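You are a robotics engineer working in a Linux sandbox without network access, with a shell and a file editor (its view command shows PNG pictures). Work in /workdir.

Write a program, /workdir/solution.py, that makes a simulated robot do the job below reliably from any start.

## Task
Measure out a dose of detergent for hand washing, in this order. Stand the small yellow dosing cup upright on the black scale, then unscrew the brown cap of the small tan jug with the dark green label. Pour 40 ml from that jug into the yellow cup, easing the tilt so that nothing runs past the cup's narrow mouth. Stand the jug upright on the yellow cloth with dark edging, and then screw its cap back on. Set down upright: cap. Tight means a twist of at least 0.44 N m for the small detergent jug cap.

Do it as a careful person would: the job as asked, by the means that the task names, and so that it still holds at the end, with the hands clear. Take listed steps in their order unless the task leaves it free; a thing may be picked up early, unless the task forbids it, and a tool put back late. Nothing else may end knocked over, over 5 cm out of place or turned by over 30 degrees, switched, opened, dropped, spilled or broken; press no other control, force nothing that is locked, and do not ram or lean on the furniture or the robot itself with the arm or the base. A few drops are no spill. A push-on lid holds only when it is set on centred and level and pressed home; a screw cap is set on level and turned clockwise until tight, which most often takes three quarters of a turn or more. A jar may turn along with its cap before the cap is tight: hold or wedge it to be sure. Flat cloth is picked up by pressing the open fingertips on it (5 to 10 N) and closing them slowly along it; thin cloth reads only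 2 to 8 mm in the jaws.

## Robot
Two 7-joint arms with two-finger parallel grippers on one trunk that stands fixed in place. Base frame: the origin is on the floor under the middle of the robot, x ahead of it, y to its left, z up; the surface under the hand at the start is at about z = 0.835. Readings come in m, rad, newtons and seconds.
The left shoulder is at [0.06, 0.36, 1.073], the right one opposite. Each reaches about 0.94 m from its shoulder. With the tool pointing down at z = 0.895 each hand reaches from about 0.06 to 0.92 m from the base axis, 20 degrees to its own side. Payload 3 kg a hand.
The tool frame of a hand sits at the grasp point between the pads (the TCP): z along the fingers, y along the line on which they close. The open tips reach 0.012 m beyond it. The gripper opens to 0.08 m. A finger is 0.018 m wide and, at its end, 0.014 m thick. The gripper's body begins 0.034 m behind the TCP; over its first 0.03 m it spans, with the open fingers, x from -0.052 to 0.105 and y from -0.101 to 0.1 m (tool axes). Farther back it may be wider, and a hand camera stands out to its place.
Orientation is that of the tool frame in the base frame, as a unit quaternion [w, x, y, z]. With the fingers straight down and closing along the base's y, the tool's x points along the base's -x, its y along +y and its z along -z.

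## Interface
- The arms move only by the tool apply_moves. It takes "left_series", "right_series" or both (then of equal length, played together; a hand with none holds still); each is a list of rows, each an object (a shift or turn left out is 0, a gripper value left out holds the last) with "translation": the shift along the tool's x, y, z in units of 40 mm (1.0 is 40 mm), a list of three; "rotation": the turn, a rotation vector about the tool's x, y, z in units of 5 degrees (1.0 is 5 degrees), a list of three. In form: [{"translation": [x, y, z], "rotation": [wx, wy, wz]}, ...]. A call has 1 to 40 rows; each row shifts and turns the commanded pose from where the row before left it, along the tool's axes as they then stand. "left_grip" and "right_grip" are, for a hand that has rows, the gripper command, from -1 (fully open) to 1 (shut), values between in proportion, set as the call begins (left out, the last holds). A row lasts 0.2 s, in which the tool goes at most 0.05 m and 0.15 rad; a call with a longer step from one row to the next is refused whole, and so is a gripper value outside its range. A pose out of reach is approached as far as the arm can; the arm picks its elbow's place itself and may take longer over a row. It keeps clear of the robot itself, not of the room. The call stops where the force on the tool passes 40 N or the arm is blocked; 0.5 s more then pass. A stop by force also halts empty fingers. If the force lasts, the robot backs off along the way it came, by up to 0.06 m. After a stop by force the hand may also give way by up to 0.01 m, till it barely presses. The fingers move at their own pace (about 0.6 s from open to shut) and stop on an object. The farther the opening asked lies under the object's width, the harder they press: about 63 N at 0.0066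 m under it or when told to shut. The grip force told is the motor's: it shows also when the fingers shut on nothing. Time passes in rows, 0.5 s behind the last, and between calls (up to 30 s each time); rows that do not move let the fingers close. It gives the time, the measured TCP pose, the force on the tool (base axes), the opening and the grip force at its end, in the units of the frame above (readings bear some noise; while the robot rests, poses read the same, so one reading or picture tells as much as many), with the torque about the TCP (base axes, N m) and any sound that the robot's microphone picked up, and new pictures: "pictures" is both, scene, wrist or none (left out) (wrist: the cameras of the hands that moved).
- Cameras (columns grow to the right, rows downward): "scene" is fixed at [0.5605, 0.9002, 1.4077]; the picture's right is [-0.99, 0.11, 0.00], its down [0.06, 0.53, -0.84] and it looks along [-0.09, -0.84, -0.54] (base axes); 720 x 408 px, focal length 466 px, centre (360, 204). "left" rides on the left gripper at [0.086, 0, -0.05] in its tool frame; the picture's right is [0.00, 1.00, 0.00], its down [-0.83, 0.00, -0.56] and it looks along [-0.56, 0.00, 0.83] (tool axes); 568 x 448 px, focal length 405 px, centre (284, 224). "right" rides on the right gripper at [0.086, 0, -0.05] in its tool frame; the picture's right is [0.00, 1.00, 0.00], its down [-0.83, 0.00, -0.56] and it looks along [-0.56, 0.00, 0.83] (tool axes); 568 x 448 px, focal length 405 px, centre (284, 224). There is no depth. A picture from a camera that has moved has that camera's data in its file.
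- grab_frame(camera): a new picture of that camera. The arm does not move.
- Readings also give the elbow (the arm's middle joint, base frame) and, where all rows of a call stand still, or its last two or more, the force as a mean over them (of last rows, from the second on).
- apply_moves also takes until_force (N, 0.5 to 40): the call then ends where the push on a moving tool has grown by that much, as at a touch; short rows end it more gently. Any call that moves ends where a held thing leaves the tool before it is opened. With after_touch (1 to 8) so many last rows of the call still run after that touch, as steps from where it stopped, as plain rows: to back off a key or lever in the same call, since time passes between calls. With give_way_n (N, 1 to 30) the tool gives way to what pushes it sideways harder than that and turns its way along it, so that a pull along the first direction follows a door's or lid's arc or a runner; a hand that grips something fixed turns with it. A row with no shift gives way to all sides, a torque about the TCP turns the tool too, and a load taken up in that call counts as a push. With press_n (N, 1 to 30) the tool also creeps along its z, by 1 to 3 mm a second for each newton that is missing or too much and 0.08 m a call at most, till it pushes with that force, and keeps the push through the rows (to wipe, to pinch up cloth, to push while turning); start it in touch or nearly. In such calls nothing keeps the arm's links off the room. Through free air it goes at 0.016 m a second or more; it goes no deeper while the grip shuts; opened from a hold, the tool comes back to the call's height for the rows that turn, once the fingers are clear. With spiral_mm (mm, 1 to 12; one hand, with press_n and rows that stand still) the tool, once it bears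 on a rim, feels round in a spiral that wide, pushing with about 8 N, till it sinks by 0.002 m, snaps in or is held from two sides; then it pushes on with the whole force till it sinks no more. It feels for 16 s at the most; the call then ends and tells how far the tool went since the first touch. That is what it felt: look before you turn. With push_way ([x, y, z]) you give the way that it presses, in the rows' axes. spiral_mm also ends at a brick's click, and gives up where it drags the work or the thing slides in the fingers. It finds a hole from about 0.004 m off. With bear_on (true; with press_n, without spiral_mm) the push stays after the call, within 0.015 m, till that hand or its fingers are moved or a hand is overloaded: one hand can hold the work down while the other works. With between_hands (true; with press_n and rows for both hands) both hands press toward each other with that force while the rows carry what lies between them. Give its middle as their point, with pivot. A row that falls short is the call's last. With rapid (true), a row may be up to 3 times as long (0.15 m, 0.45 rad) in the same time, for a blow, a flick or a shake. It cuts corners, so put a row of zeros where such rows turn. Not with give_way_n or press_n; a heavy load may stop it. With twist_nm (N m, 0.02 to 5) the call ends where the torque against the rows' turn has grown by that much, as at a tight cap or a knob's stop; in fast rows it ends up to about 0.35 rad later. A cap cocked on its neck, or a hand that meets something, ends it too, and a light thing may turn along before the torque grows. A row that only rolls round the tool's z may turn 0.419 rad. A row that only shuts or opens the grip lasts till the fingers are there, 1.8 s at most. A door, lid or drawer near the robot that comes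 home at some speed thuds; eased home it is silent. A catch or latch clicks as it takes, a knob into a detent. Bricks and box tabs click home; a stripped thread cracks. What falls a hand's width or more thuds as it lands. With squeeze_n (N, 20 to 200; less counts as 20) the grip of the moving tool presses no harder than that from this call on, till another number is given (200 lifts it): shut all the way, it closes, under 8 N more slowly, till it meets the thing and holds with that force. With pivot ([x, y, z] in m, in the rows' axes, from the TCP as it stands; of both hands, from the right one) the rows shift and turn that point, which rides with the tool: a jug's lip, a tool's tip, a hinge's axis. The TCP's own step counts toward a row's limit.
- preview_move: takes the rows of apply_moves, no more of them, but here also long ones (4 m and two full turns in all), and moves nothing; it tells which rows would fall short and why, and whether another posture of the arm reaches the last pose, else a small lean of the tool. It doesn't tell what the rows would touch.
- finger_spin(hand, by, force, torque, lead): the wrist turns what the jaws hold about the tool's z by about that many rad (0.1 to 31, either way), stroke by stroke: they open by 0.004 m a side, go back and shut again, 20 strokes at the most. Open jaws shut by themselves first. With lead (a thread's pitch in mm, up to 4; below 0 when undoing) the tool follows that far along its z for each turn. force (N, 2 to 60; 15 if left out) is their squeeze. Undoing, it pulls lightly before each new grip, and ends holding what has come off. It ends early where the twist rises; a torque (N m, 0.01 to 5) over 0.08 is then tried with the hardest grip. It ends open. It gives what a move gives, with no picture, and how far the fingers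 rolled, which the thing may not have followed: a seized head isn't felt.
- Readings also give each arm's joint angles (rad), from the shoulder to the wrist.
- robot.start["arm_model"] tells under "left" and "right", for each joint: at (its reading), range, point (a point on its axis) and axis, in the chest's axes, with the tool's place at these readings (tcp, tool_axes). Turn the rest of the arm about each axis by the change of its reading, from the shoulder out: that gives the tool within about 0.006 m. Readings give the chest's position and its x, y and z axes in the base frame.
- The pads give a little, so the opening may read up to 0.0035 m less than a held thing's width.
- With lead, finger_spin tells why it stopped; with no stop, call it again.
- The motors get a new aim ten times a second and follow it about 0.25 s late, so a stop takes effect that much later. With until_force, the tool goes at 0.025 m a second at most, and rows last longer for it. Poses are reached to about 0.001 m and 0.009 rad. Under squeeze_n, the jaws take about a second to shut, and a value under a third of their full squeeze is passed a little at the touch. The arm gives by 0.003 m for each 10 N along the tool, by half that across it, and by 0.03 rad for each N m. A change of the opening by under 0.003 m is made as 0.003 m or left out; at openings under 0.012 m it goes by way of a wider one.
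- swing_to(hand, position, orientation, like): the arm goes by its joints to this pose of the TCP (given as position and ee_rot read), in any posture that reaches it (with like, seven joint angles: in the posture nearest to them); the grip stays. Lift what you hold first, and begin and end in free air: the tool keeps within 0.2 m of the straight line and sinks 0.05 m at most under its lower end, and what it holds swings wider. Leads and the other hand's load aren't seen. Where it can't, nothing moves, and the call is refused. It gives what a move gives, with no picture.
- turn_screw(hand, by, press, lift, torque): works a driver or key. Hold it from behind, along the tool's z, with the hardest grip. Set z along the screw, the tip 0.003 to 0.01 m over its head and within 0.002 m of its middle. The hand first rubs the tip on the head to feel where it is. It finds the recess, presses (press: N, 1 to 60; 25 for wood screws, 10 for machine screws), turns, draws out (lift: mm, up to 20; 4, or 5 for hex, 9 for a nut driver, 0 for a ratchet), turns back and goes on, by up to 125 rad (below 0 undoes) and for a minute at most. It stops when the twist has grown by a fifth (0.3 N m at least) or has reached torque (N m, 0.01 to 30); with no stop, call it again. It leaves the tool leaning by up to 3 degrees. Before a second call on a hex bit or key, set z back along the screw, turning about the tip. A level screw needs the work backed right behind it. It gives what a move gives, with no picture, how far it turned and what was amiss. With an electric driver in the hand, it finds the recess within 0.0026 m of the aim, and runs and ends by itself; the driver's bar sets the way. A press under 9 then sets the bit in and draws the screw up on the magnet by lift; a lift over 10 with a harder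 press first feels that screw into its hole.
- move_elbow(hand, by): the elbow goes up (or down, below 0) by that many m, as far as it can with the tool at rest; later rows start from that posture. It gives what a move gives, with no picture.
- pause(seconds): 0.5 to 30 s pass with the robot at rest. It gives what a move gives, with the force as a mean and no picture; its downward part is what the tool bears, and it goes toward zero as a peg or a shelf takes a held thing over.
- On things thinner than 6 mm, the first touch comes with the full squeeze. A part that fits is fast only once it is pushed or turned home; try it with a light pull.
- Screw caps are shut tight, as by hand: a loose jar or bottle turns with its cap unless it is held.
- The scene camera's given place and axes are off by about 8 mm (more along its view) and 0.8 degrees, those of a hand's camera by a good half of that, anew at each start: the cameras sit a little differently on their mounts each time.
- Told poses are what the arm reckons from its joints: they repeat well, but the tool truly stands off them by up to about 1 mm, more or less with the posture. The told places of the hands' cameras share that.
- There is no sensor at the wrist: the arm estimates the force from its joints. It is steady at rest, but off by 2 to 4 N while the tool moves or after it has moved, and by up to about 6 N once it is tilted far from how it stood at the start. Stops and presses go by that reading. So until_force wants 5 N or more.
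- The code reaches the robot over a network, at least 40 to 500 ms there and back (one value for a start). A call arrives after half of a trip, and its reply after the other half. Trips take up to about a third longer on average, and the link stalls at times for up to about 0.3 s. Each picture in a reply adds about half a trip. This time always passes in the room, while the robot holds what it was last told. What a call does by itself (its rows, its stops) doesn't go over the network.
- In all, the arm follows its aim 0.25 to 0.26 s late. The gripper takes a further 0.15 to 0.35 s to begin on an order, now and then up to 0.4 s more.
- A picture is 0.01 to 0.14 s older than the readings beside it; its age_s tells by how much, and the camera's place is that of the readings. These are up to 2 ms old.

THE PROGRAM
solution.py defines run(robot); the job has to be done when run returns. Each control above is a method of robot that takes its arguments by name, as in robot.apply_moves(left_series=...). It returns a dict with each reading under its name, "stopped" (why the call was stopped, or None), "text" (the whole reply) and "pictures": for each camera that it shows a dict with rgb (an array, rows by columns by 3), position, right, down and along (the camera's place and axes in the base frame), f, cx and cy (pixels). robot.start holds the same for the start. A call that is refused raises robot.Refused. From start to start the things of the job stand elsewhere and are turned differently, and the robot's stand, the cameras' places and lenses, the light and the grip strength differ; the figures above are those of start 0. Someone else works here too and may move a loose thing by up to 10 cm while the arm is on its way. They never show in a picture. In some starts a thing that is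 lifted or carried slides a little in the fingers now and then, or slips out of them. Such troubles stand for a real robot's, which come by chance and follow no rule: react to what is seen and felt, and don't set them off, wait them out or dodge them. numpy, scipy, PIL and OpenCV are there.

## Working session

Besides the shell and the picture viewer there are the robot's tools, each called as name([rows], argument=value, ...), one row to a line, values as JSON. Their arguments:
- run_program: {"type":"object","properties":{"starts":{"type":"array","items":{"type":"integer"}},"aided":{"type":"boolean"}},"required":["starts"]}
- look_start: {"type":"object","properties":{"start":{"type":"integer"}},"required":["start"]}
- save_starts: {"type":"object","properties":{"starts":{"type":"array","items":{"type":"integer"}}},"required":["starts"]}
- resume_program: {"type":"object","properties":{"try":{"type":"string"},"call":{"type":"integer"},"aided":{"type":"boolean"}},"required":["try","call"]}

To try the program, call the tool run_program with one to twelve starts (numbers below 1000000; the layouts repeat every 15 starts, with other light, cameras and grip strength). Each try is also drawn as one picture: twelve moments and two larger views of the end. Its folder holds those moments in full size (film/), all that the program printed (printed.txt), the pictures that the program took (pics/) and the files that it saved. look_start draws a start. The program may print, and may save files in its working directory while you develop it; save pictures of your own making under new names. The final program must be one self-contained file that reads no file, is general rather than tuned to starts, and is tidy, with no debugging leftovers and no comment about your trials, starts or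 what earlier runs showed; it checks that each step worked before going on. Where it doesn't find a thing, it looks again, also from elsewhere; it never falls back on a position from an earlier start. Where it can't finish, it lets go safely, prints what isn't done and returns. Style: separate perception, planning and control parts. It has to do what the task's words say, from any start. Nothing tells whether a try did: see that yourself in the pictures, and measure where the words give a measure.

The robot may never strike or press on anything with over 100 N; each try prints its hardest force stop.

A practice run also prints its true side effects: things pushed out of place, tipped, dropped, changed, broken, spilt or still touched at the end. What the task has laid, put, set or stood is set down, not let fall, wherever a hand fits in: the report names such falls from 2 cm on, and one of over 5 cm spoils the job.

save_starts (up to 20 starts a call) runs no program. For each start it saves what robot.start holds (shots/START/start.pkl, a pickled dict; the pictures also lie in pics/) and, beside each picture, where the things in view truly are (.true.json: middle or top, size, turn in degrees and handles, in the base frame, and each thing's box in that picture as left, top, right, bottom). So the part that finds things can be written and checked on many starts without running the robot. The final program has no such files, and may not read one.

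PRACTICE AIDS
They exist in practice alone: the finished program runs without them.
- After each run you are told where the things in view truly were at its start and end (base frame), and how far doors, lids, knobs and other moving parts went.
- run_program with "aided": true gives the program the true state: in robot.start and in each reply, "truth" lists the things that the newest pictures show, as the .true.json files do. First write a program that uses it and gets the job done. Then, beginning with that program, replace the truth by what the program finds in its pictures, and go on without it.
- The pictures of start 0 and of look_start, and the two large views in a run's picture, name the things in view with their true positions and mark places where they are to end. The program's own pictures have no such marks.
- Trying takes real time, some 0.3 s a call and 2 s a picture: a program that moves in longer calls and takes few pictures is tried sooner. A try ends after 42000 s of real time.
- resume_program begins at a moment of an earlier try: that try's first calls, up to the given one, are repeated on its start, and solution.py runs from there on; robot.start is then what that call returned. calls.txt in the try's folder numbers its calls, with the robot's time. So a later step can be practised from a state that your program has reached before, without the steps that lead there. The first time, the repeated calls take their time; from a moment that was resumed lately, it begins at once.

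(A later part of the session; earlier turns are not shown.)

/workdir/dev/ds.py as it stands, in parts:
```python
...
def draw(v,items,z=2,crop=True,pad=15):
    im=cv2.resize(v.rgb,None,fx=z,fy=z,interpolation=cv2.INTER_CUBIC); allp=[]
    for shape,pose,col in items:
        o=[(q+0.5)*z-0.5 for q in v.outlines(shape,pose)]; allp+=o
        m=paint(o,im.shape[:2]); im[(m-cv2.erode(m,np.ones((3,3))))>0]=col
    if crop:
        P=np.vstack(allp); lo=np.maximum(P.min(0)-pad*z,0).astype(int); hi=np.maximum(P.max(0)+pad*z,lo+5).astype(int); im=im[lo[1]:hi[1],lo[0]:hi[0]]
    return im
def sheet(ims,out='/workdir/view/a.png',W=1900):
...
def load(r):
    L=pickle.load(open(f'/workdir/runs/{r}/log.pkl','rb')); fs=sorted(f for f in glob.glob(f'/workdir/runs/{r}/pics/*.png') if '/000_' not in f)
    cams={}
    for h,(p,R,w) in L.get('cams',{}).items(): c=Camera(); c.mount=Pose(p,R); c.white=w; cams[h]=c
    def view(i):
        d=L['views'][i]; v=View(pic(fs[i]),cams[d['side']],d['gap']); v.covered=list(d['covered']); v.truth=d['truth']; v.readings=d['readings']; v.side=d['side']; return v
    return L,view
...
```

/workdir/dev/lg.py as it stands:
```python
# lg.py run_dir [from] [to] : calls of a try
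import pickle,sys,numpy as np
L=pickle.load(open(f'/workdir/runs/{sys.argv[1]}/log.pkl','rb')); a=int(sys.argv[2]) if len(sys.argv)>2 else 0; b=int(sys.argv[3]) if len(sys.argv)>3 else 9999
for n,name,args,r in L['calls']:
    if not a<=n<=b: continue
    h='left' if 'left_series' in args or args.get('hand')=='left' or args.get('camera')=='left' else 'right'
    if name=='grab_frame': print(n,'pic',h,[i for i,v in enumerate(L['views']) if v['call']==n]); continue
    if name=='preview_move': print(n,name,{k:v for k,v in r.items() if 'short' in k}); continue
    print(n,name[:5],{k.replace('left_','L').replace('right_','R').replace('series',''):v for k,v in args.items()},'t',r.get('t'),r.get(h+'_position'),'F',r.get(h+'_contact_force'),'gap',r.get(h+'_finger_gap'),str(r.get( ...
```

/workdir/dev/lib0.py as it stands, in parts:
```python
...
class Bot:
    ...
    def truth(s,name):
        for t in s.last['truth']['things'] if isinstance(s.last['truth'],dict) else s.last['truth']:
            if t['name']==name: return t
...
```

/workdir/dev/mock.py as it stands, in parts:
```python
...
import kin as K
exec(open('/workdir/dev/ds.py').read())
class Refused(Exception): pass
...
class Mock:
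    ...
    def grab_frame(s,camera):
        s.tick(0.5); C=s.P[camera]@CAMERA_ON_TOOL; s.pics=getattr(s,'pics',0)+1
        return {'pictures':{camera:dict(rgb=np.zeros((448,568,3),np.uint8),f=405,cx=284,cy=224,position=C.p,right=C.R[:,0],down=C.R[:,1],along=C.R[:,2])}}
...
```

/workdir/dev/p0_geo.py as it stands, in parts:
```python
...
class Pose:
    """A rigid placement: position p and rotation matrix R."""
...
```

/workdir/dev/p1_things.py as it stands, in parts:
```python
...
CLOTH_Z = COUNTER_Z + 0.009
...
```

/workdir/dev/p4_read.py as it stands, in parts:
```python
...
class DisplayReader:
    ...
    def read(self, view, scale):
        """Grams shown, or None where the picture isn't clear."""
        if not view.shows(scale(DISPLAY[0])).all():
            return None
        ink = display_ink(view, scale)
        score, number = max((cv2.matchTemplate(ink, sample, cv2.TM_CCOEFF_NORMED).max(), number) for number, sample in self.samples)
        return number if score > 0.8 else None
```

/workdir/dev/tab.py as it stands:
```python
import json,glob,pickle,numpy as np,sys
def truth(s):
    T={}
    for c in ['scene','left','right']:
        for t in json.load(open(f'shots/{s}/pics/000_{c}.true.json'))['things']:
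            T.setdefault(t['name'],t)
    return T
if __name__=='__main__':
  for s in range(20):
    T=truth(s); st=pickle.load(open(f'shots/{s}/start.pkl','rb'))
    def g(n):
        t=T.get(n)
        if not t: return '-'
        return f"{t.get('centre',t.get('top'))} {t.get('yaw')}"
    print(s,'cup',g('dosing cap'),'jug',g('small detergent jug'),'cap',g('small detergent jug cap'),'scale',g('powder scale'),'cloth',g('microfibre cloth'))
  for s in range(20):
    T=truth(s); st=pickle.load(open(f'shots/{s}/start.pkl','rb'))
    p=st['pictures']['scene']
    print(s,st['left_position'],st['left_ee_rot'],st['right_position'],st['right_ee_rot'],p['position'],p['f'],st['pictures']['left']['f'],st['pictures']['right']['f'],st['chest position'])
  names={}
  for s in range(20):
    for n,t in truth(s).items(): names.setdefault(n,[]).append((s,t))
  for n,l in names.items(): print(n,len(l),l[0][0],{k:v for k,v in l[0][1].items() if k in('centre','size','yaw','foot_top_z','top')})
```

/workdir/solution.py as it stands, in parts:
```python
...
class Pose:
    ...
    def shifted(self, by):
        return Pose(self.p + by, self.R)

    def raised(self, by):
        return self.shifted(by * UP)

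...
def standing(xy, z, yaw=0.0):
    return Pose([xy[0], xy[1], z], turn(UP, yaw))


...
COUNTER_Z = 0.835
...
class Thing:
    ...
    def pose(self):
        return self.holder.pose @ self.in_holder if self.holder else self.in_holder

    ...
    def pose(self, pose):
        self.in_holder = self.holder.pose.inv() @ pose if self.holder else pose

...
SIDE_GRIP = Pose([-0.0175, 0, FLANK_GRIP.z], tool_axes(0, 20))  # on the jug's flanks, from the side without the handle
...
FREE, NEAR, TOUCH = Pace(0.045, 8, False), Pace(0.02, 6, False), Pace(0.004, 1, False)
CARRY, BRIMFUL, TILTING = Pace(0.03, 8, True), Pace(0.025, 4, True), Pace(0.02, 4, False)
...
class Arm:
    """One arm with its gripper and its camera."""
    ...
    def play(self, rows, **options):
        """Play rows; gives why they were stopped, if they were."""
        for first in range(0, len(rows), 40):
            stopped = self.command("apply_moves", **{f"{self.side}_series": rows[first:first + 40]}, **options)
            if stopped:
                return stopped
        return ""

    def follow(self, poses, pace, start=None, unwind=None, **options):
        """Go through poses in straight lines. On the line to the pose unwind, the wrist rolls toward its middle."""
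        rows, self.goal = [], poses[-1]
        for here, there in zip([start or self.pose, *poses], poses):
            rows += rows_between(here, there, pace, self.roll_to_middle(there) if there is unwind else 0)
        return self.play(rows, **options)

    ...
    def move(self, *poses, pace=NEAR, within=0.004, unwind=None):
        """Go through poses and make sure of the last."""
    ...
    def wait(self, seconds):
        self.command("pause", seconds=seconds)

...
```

```bash
cd /workdir; python3 dev/lg.py 019_start4 226 290 | cut -c1-190
```

```text
226 apply {'R': 4} t 268.3 [0.4991, 0.1688, 0.9071] F [0.3, -0.9, -0.8] gap 0.0799  
227 pic right [96]
228 apply {'R': 1} t 269.2 [0.4984, 0.1671, 0.9027] F [-0.5, -0.9, -0.2] gap 0.0799  
229 apply {'R': 9, 'until_force': 8} t 271.6 [0.498, 0.1681, 0.8665] F [-0.9, -2.0, 0.3] gap 0.0799  
230 apply {'R': 1, 'Rgrip': 1, 'squeeze_n': 200} t 272.9 [0.4983, 0.1682, 0.8667] F [-0.9, -2.3, 0.3] gap 0.0294  
231 apply {'R': 26} t 278.7 [0.5479, -0.0751, 1.1063] F [-0.9, -0.2, -1.0] gap 0.0294  
232 apply {'L': 40} t 287.2 [0.494, 0.0787, 0.991] F [2.9, 2.6, -5.3] gap 0.0608  
233 apply {'L': 3} t 288.4 [0.4969, 0.0753, 0.9659] F [3.0, 0.7, -4.2] gap 0.0608  
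234 apply {'L': 12, 'until_force': 7} t 290.3 [0.4965, 0.0755, 0.9509] F [2.1, 1.0, -1.6] gap 0.0608 stopped in row 7 (left hand): the force on the tool changed by as much 
235 apply {'L': 8, 'until_force': 7} t 291.4 [0.4962, 0.0753, 0.9498] F [2.1, 1.0, 1.9] gap 0.0608 stopped in row 3 (left hand): the force on the tool changed by as much 
236 apply {'R': 2} t 292.4 [0.5484, -0.0744, 1.1082] F [1.1, -1.1, 0.5] gap 0.0294  
237 apply {'L': 1, 'Lgrip': -1} t 294.4 [0.4962, 0.0756, 0.9514] F [2.2, -0.3, 0.7] gap 0.0799  
238 apply {'L': 12} t 297.4 [0.474, 0.1346, 1.1089] F [1.0, 0.9, -2.1] gap 0.0799  
239 apply {'R': 2} t 298.4 [0.5472, -0.0744, 1.1068] F [0.1, -0.7, 0.0] gap 0.0294  
240 apply {'L': 4} t 299.7 [0.4554, 0.164, 1.1547] F [0.5, -0.6, -1.4] gap 0.0799  
241 pic left [97]
242 apply {'L': 7} t 301.8 [0.5497, 0.1622, 1.156] F [-0.3, 0.9, 0.9] gap 0.0799  
243 pic left [98]
244 apply {'R': 2} t 303.7 [0.5477, -0.0748, 1.1068] F [0.2, -1.0, -0.7] gap 0.0294  
245 apply {'L': 10} t 306.3 [0.5094, 0.116, 1.122] F [1.4, -0.3, 0.2] gap 0.0799  
246 pic left [99]
247 apply {'L': 4} t 307.8 [0.5077, 0.1006, 1.0547] F [0.4, 0.2, 0.4] gap 0.0799  
248 pic left [100]
249 apply {'L': 1} t 308.7 [0.5073, 0.1004, 1.0505] F [0.8, -0.2, 0.9] gap 0.0799  
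250 apply {'L': 9, 'until_force': 8} t 311.1 [0.5068, 0.0932, 1.0152] F [0.1, -0.8, 0.5] gap 0.0799  
251 apply {'L': 1, 'Lgrip': 1, 'squeeze_n': 200} t 312.5 [0.5069, 0.0932, 1.0159] F [0.2, -1.0, 1.7] gap 0.0262  
252 apply {'L': 9} t 314.8 [0.5012, 0.0619, 1.0371] F [0.2, 0.4, -4.0] gap 0.0262  
253 apply {'L': 12, 'until_force': 7} t 318.0 [0.5017, 0.0629, 1.0219] F [-0.8, 0.4, 0.2] gap 0.0262 stopped in row 7 (left hand): the force on the tool changed by as much 
254 apply {'L': 1, 'Lgrip': -1} t 319.6 [0.5015, 0.0629, 1.0208] F [-0.3, -1.2, 1.3] gap 0.0799  
255 apply {'L': 5} t 321.6 [0.502, 0.0651, 1.1058] F [-1.0, 3.9, -5.7] gap 0.0799  
256 apply {'R': 2} t 322.5 [0.55, -0.0768, 1.1092] F [0.9, -9.4, 4.4] gap 0.0292  
257 apply {'L': 5} t 324.9 [0.4663, 0.1608, 1.1188] F [1.0, -0.9, -0.3] gap 0.0799  
258 pic left [101]
259 apply {'R': 2} t 325.9 [0.546, -0.0726, 1.1044] F [0.0, -2.2, -1.1] gap 0.0292  
260 apply {'L': 4} t 327.3 [0.4532, 0.1647, 1.1545] F [0.4, -0.1, -0.9] gap 0.0799  
261 pic left [102]
262 apply {'L': 7} t 329.4 [0.5495, 0.164, 1.1545] F [-0.4, -0.3, -0.3] gap 0.0799  
263 pic left [103]
264 apply {'L': 9} t 332.6 [0.4655, 0.2306, 1.0894] F [1.5, 0.3, -0.3] gap 0.0799  
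265 pic left [104]
266 apply {'R': 2} t 333.7 [0.5479, -0.0744, 1.1069] F [-0.8, -0.9, -1.0] gap 0.0292  
267 apply {'R': 2} t 334.7 [0.5478, -0.0742, 1.1068] F [-0.7, -0.9, -1.0] gap 0.0292  
268 apply {'L': 6} t 337.2 [0.5031, 0.1356, 1.1194] F [1.1, -1.5, 0.2] gap 0.0799  
269 pic left [105]
270 apply {'L': 4} t 339.5 [0.5034, 0.1197, 1.0513] F [-0.7, -0.5, 0.3] gap 0.0799  
271 pic left [106]
272 apply {'L': 1} t 340.4 [0.5035, 0.1197, 1.0477] F [0.6, -0.5, 1.9] gap 0.0799  
273 apply {'L': 10, 'until_force': 8} t 343.0 [0.5034, 0.1126, 1.0126] F [0.6, -0.4, -0.2] gap 0.0799  
274 apply {'L': 1, 'Lgrip': 1, 'squeeze_n': 200} t 344.3 [0.5037, 0.1126, 1.0132] F [0.0, -0.3, 0.7] gap 0.0265  
275 apply {'L': 10} t 346.9 [0.5005, 0.0626, 1.0377] F [-0.1, -0.1, -3.9] gap 0.0265  
276 apply {'L': 12, 'until_force': 7} t 349.6 [0.5014, 0.0622, 1.0233] F [0.1, -0.6, -1.0] gap 0.0265  
277 apply {'L': 10, 'until_force': 6} t 350.4 [0.5015, 0.0623, 1.0228] F [-0.2, -0.7, -0.4] gap 0.0265  
278 apply {'L': 10, 'until_force': 6} t 351.2 [0.5015, 0.0624, 1.0229] F [-0.1, -0.5, -0.3] gap 0.0265  
279 apply {'L': 10, 'until_force': 6} t 351.9 [0.5015, 0.0624, 1.0229] F [0.0, -0.7, -0.3] gap 0.0265  
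280 apply {'L': 10, 'until_force': 6} t 352.7 [0.5015, 0.0624, 1.0229] F [-0.1, -0.6, -0.5] gap 0.0265  
281 apply {'L': 10, 'until_force': 6} t 353.4 [0.5015, 0.0624, 1.0229] F [-0.2, -0.5, -0.3] gap 0.0265  
282 apply {'L': 10, 'until_force': 6} t 354.2 [0.5015, 0.0624, 1.0229] F [0.0, -0.6, -0.4] gap 0.0265  
283 apply {'R': 25} t 355.0 [0.5479, -0.0744, 1.1071] F [-1.1, -1.1, 0.0] gap 0.0289  
284 apply {'R': 40, 'until_force': 6} t 359.1 [0.549, -0.0749, 1.0646] F [0.2, -1.8, 0.7] gap 0.0289 stopped in row 13 (right hand): the force on the tool changed by as mu 
285 apply {'R': 40, 'until_force': 6} t 360.2 [0.5484, -0.0754, 1.0628] F [-0.1, -3.4, 2.3] gap 0.0289 stopped in row 3 (right hand): the force on the tool changed by as muc 
286 apply {'R': 1, 'Rgrip': -1} t 361.5 [0.5489, -0.075, 1.0632] F [0.1, -5.5, 2.3] gap 0.0799  thud
287 apply {'R': 5} t 362.9 [0.5477, -0.0743, 1.1182] F [-0.4, -0.2, -1.2] gap 0.0799  
288 apply {'R': 7} t 365.0 [0.4003, -0.3004, 1.2408] F [0.1, -0.4, 0.1] gap 0.0799  
```

View /workdir/runs/019_start4/film.png

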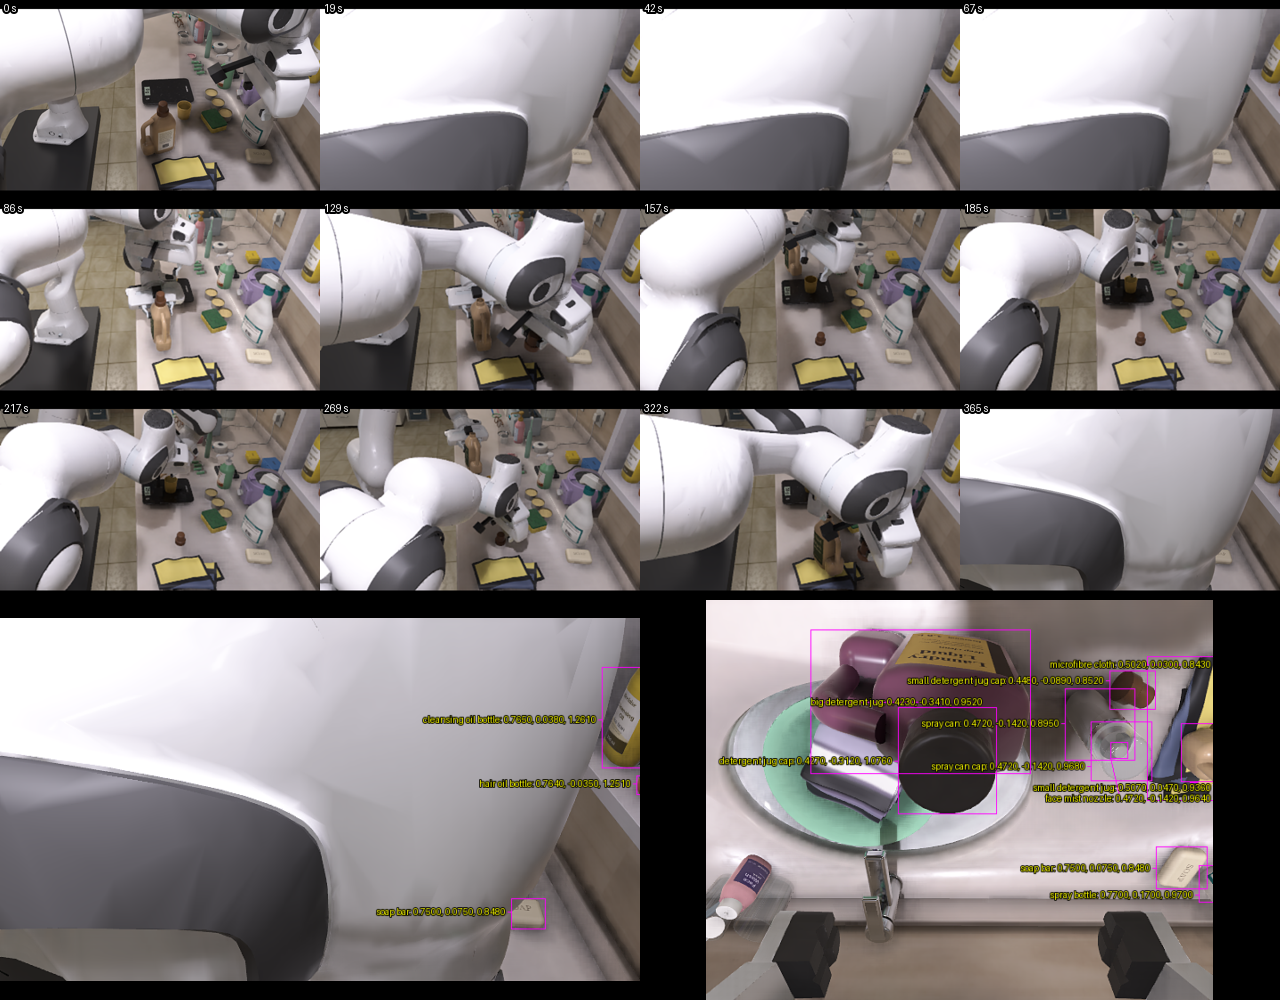

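```bash
cd /workdir; cat > dev/v1.py <<'EOF'
# v1.py RUN ids... : pictures with the events' fitted outlines
exec(open('/workdir/dev/ds.py').read())
L,view=load(sys.argv[1]); ims=[]
for i in map(int,sys.argv[2:]):
    v=view(i); items=[]
    for e in L['events']:
        if i in e[2] and e[4] is not None:
            if e[0]=='cloth': items.append(([np.c_[e[4][1][:,0],np.full(len(e[4][1]),CLOTH_Z)]],Pose(),(255,0,255)))
            else: items.append((sum(globals()[e[1]].values(),[]),Pose(*e[4]),(0,255,255)))
    im=draw(v,items,z=1,crop=False).copy(); cv2.putText(im,str(i),(5,20),0,0.7,(255,0,0),2); ims.append(im)
    print(i,v.side,L['views'][i]['step'][-3:],{k[-6:]:(t['centre'],t.get('tilt')) for k,t in v.truth.items() if 'jug' in k})
sheet(ims,W=1720)
EOF
python3 dev/v1.py 019_start4 92 93 94 97 98 101
```

```text
92 right ['seek_cloth', 'search', 'look_from'] {'nt jug': ([0.435, 0.612, 0.949], 1)}
93 right ['seek_cloth', 'search', 'look_from'] {'nt jug': ([0.435, 0.611, 0.949], 1)}
94 right ['seek_cloth', 'search', 'look_from'] {'nt jug': ([0.435, 0.611, 0.949], 1), 'ug cap': ([0.499, 0.168, 0.856], 0)}
97 left ['seek', 'search', 'look_from'] {'nt jug': ([0.51, 0.061, 0.934], 12), 'ug cap': ([0.549, -0.075, 1.096], 0)}
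98 left ['seek', 'search', 'look_from'] {'nt jug': ([0.51, 0.061, 0.934], 12), 'ug cap': ([0.549, -0.075, 1.097], 0)}
101 left ['set_cap_on_neck', 'hold_jug', 'close_in'] {'nt jug': ([0.508, 0.08, 0.932], 12), 'ug cap': ([0.549, -0.075, 1.096], 1)}
```

View /workdir/view/a.png

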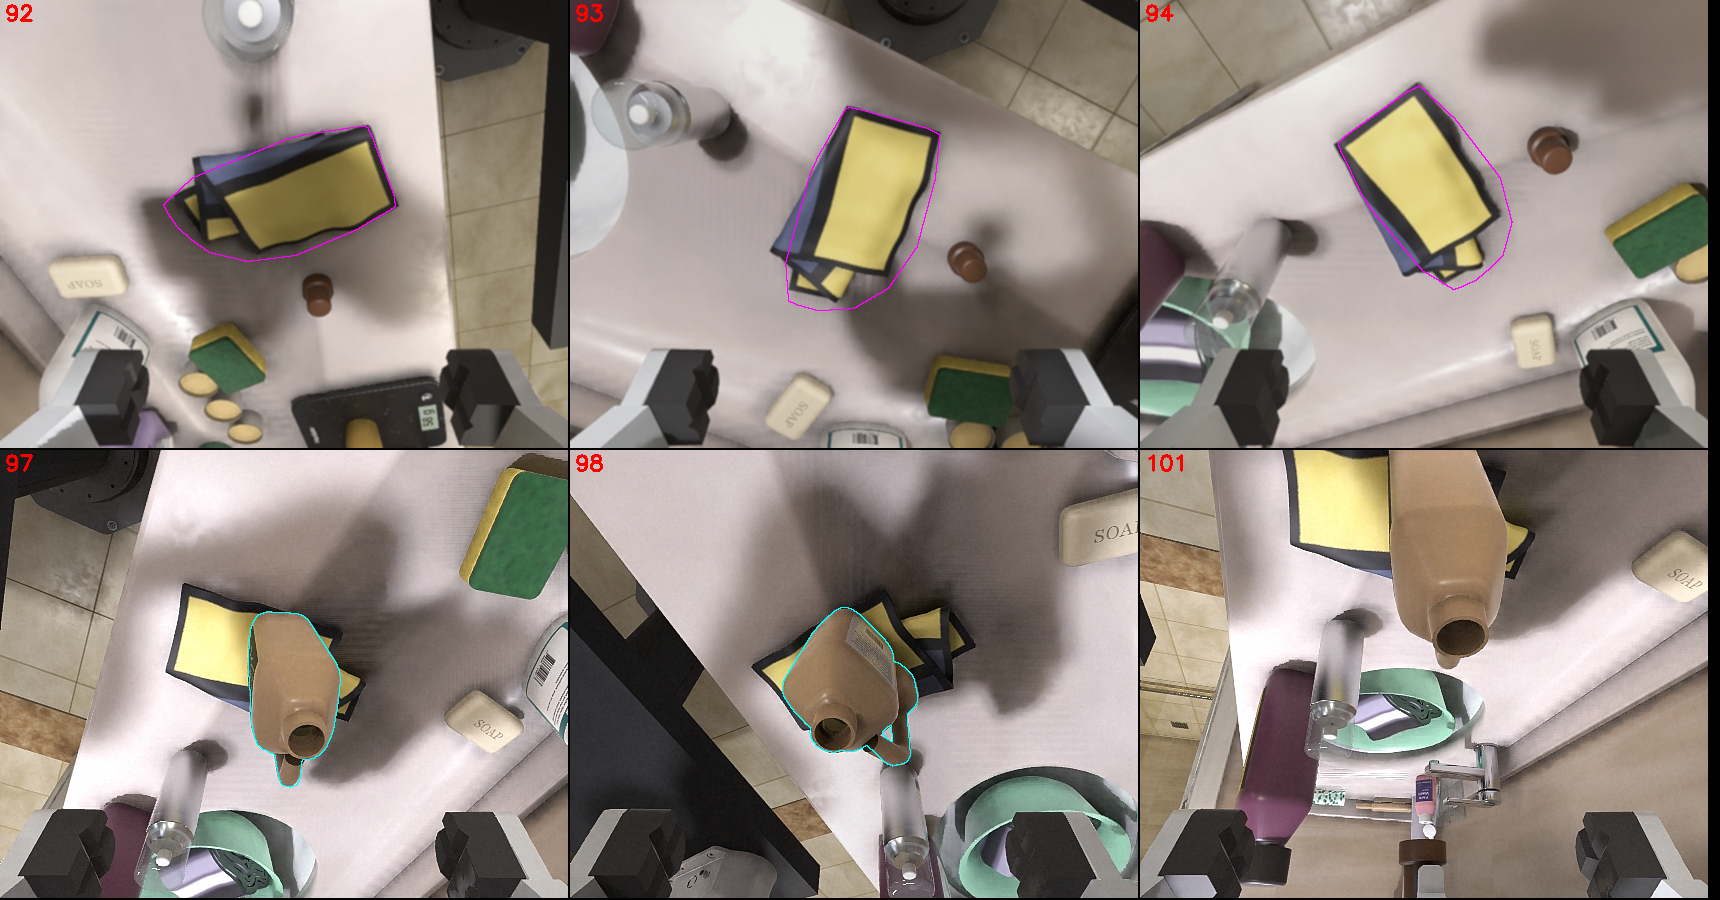

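```bash
cd /workdir; grep -n "def resting_place" -A6 dev/old_p5.txt; sed -n 396,412p dev/old_p6.txt; cat > dev/t5.py <<'EOF'
import pickle,glob,numpy as np
for f in sorted(glob.glob('/workdir/runs/01[3-9]*/log.pkl')):
    L=pickle.load(open(f,'rb')); c=None; last=None
    for v in L['views']:
        T=v['truth']; c=T.get('microfibre cloth',c); j=T.get('small detergent jug')
        if j and c and np.hypot(*(np.array(j['centre'])-c['centre'])[:2])<0.06 and j['centre'][2]<0.945:
            k=((np.array(j['centre'])-c['centre']).round(3).tolist(),j['yaw'],j['tilt'],j['foot_top_z'])
            if k!=last: print(f[14:26],v['step'][-2:],k)
            last=k
print(c)
EOF
python3 dev/t5.py | cut -c1-420
```

```text
108:def resting_place(cloth):
109-    """The jug with the middle of its footprint on the middle of the cloth."""
110-    middle = cloth.p + [0.005, -0.014, 0]
111-    return standing(middle - JUG_MIDDLE * heading(RESTING_YAW), COUNTER_Z + 0.01, RESTING_YAW)
112-
113-
114-def side_approach(jug):

    def jug_onto_cloth(self):
        left, right = self.left, self.right
        self.take_cap()
        right.travel(camera_at(self.cloth.p + 0.07 * heading(20), 20, 95, 0.42), pace=CARRY)
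        down = resting_place(self.cloth) @ self.jug_in_hand.inv()
        short = down.shifted([-0.03, 0.15, 0])
        left.move(short.at_height(left.pose.p[2]), short.raised(0.03), pace=BRIMFUL)
        self.cloth, self.cloth_points = self.required("cloth", find_cloth([self.look_past_cap()], self.cloth.p, 0.2))
        down = resting_place(self.cloth) @ self.jug_in_hand.inv()
        left.move(down.raised(0.03), pace=BRIMFUL)
        left.lower(down, force=7)
        self.jug = left.pose @ self.jug_in_hand
        left.release()
        left.command("pause", seconds=1)
        self.jug = self.required("jug on the cloth", confirm([self.look_past_cap()], OPEN_JUG_LOOK, self.jug, STANDS_LEANING))

014_start13/ ['jug_onto_cloth', 'look_past_cap'] ([-0.018, 0.007, 0.092], -70.0, 4, [0.843, 1.028])
014_start13/ ['screw_cap_on', 'look_past_cap'] ([-0.022, 0.005, 0.093], -70.0, 4, [0.844, 1.027])
014_start13/ ['_run_code', 'screw_cap_on'] ([-0.023, 0.005, 0.091], -70.0, 1, [0.845, 1.023])
014_start13/ ['_run_code', 'screw_cap_on'] ([-0.02, 0.014, 0.092], -70.0, 7, [0.84, 1.03])
014_start2/l ['jug_onto_cloth', 'look_past_cap'] ([-0.018, 0.004, 0.092], -70.0, 3, [0.844, 1.027])
014_start2/l ['screw_cap_on', 'look_past_cap'] ([-0.021, 0.003, 0.092], -70.0, 3, [0.844, 1.026])
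014_start2/l ['_run_code', 'screw_cap_on'] ([-0.022, 0.003, 0.091], -70.0, 1, [0.844, 1.023])
014_start2/l ['_run_code', 'screw_cap_on'] ([-0.021, 0.01, 0.092], -71.0, 6, [0.841, 1.029])
014_start3/l ['jug_onto_cloth', 'look_past_cap'] ([-0.02, 0.004, 0.092], -69.0, 2, [0.844, 1.026])
014_start3/l ['screw_cap_on', 'look_past_cap'] ([-0.023, 0.003, 0.092], -70.0, 2, [0.845, 1.025])
014_start3/l ['_run_code', 'screw_cap_on'] ([-0.022, 0.003, 0.091], -70.0, 1, [0.845, 1.024])
014_start3/l ['_run_code', 'screw_cap_on'] ([-0.019, 0.009, 0.092], -70.0, 5, [0.841, 1.029])
014_start4/l ['jug_onto_cloth', 'look_past_cap'] ([-0.021, 0.002, 0.092], -70.0, 2, [0.845, 1.025])
014_start4/l ['screw_cap_on', 'look_past_cap'] ([-0.022, 0.002, 0.092], -70.0, 2, [0.845, 1.025])
014_start4/l ['_run_code', 'screw_cap_on'] ([-0.023, 0.003, 0.091], -70.0, 2, [0.845, 1.024])
014_start4/l ['screw_cap_on', 'look_from'] ([-0.023, 0.002, 0.091], -70.0, 2, [0.845, 1.024])
014_start4/l ['_run_code', 'screw_cap_on'] ([-0.02, 0.01, 0.092], -70.0, 6, [0.841, 1.029])
019_start10/ ['search', 'look_from'] ([0.002, 0.031, 0.091], -69.0, 12, [0.835, 1.034])
019_start10/ ['hold_jug', 'close_in'] ([0.003, 0.032, 0.091], -70.0, 11, [0.835, 1.034])
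019_start4/l ['search', 'look_from'] ([0.009, 0.031, 0.091], -70.0, 12, [0.835, 1.034])
019_start4/l ['hold_jug', 'close_in'] ([0.007, 0.05, 0.089], -69.0, 12, [0.832, 1.031])
{'name': 'microfibre cloth', 'centre': [0.501, 0.03, 0.843], 'corners': [[0.615, 0.007, 0.841], [0.603, 0.059, 0.843], [0.392, 0.08, 0.838], [0.408, -0.014, 0.843]], 'top_z': 0.855, 'own_corners': [[0.449, -0.021, 0.838], [0.615, 0.007, 0.841], [0.554, 0.101, 0.84], [0.392, 0.08, 0.838]], 'lies_open': 0.45}
```

```bash
cd /workdir; cat > /tmp/x.py <<'EOF'

def run(robot):
    L=Arm(robot,'left'); R=Arm(robot,'right'); C=np.array([0.501,0.03,0])
    R.move(R.pose.shifted([0,-0.1,0.05]))
    def truth():
        return {t['name']:t for t in robot.grab_frame(camera='left')['truth']}['small detergent jug']
    def low(p):
        for _ in range(3):
            L.follow([p.raised(-0.025)],TOUCH,until_force=7)
            if L.pose.p[2]<p.p[2]+0.004: break
    flat=standing(C+[-0.05,0.17,0],COUNTER_Z,-70)@SIDE_GRIP
    L.move(L.pose.raised(0.035),L.pose.raised(0.035).shifted([-0.01,-0.1,0]),flat.raised(0.052).shifted([-0.03,0.1,0]),flat.raised(0.052),pace=BRIMFUL)
    for dx,dy,yaw in ((-.02,.004,-70),(-.02,-.006,-70),(-.02,-.016,-70),(-.005,.004,-70),(-.035,.002,-70),(-.02,.002,-82)):
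        L.move(flat.raised(0.05),flat.raised(0.015),pace=CARRY); low(flat); L.play([{}],left_grip=-1); L.move(flat); L.play([{}],left_grip=1,squeeze_n=200)
        g=standing(C+[dx,dy,0],CLOTH_Z,yaw)@SIDE_GRIP
        L.move(flat.raised(0.05),g.raised(0.04),g.raised(0.018),pace=CARRY); low(g); z=L.pose.p[2]-g.p[2]
        L.play([{}],left_grip=-1); L.wait(2); t=truth(); L.wait(10); u=truth()
        want=standing(C+[dx,dy,0],CLOTH_Z,yaw)([.018,0,.088])
        print(dx,dy,yaw,'z',round(z,4),'tilt',t['tilt'],u['tilt'],'centre off',((u['centre']-want)*1e3).round(),u['foot_top_z'])
        L.play([{}],left_grip=1,squeeze_n=200); L.move(L.pose.raised(0.04))
EOF
cat dev/p[0-9]_*.py /tmp/x.py > solution.py; sed -n '229,233p' runs/019_start4/calls.txt | cut -c1-150
```

```text
229 271.6 s apply_moves
230 272.9 s apply_moves
231 278.7 s apply_moves
232 287.2 s apply_moves
233 288.4 s apply_moves
```

resume_program(try="019_start4", call=231, aided=true)

```text
start 4: the program ran to its end; ended at 474 s after 88 calls; force stops 0; side effects: small detergent is still touched; small detergent/cap is still touched; picture: runs/020_start4/film.png
truly, at the start (base frame, m): dosing cap middle [0.532, 0.301, 0.864], turned -29.0 degrees; powder scale pan top [0.498, 0.45, 0.853], turned -90.0 degrees; small detergent jug middle [0.414, 0.148, 0.923], turned -164.0 degrees; microfibre cloth middle [0.501, 0.03, 0.844], its own corners [[0.449, -0.021, 0.838], [0.615, 0.006, 0.841], [0.555, 0.101, 0.839], [0.391, 0.08, 0.838]], 45% lying open; hair oil bottle middle [0.764, -0.035, 1.251], turned -93.0 degrees; cleansing oil bottle middle [0.765, 0.038, 1.261], turned -95.0 degrees; spray bottle trigger middle [0.783, 0.135, 1.06], turned to -0.0 degrees (shut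 0.0, open 20.0); small detergent jug cap middle [0.432, 0.153, 1.019], turned -164.0 degrees; hand wash bottle pump middle [0.74, 0.485, 0.996], slid to -0.0 (shut 0.0, open 0.013); powder scale middle [0.48, 0.45, 0.844], turned -90.0 degrees; spray bottle middle [0.77, 0.17, 0.97], turned 110.0 degrees; electric toothbrush head middle [0.722, 0.74, 1.053], turned to -40.0 degrees (shut -40.0, open 40.0); powder scale tare button middle [0.394, 0.395, 0.854], slid to -0.0 (shut 0.0, open 0.002); soap bar middle [0.75, 0.075, 0.848], turned -10.0 degrees; hand wash bottle middle [0.75, 0.485, 0.902], turned -90.0 degrees; wax tin middle [0.67, 0.41, 0.848], turned -90.0 degrees
truly, at the end (base frame, m): small detergent jug middle [0.484, 0.019, 0.974], turned -82.0 degrees; microfibre cloth middle [0.501, 0.029, 0.844], its own corners [[0.449, -0.021, 0.838], [0.615, 0.006, 0.841], [0.556, 0.099, 0.839], [0.389, 0.078, 0.838]], 46% lying open; small detergent jug cap middle [0.549, -0.175, 1.146], turned 80.0 degrees; spray can cap middle [0.472, -0.142, 0.968], turned 70.0 degrees; face mist nozzle middle [0.472, -0.142, 0.964], slid to -0.0 (shut 0.0, open 0.004); spray can middle [0.472, -0.142, 0.895], turned 70.0 degrees; soap bar middle [0.75, 0.075, 0.848], turned -10.0 degrees; spray bottle middle [0.77, 0.17, 0.97], turned 110.0 degrees; powder scale tare button middle [0.394, 0.395, 0.854], slid to -0.0 (shut 0.0, open 0.002); basin tap lever middle [0.785, -0.431, 0.941], turned to -0.0 degrees (shut 0.0, open 28.0); powder scale middle [0.48, 0.45, 0.844], turned -90.0 degrees
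truly, parts that move: spray bottle trigger turns from 0 (shut) to 20 (open) degrees: -0 at the start, -0 to -0 on the way, -0 at the end; hand wash bottle pump slides from 0 (shut) to 13 (open) mm: -0 at the start, -0 to -0 on the way, -0 at the end; electric toothbrush head turns from -40 (shut) to 40 (open) degrees: -40 at the start, -40 to -40 on the way, -40 at the end; powder scale tare button slides from 0 (shut) to 2 (open) mm: -0 at the start, -0 to -0 on the way, -0 at the end; electric toothbrush power button slides from 0 (shut) to 2 (open) mm: -0 at the start, -0 to -0 on the way, -0 at the end; wax warmer dial turns from 0 (shut) to 120 (open) degrees: 0 at the start, 0 to 0 on the way, 0 at the end; face mist nozzle slides from 0 (shut) to 4 (open) mm: -0 at the start, -0 to -0 on the way, -0 at the end; basin tap lever turns from 0 (shut) to 28 (open) degrees: -0 at the start, -0 to -0 on the way, -0 at the end
-0.02 0.004 -70 z 0.0032 tilt 2 2 centre off [-1.  6.  3.] [0.846, 1.025]
-0.02 -0.006 -70 z 0.0032 tilt 1 1 centre off [-1.  7.  3.] [0.847, 1.024]
-0.02 -0.016 -70 z 0.003 tilt 0 0 centre off [-2.  5.  3.] [0.846, 1.023]
-0.005 0.004 -70 z 0.0033 tilt 1 1 centre off [-0.  6.  3.] [0.846, 1.025]
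-0.035 0.002 -70 z 0.0035 tilt 2 2 centre off [-1.  5.  4.] [0.846, 1.025]
-0.02 0.002 -82 z 0.0036 tilt 2 2 centre off [1. 5. 3.] [0.846, 1.025]
```

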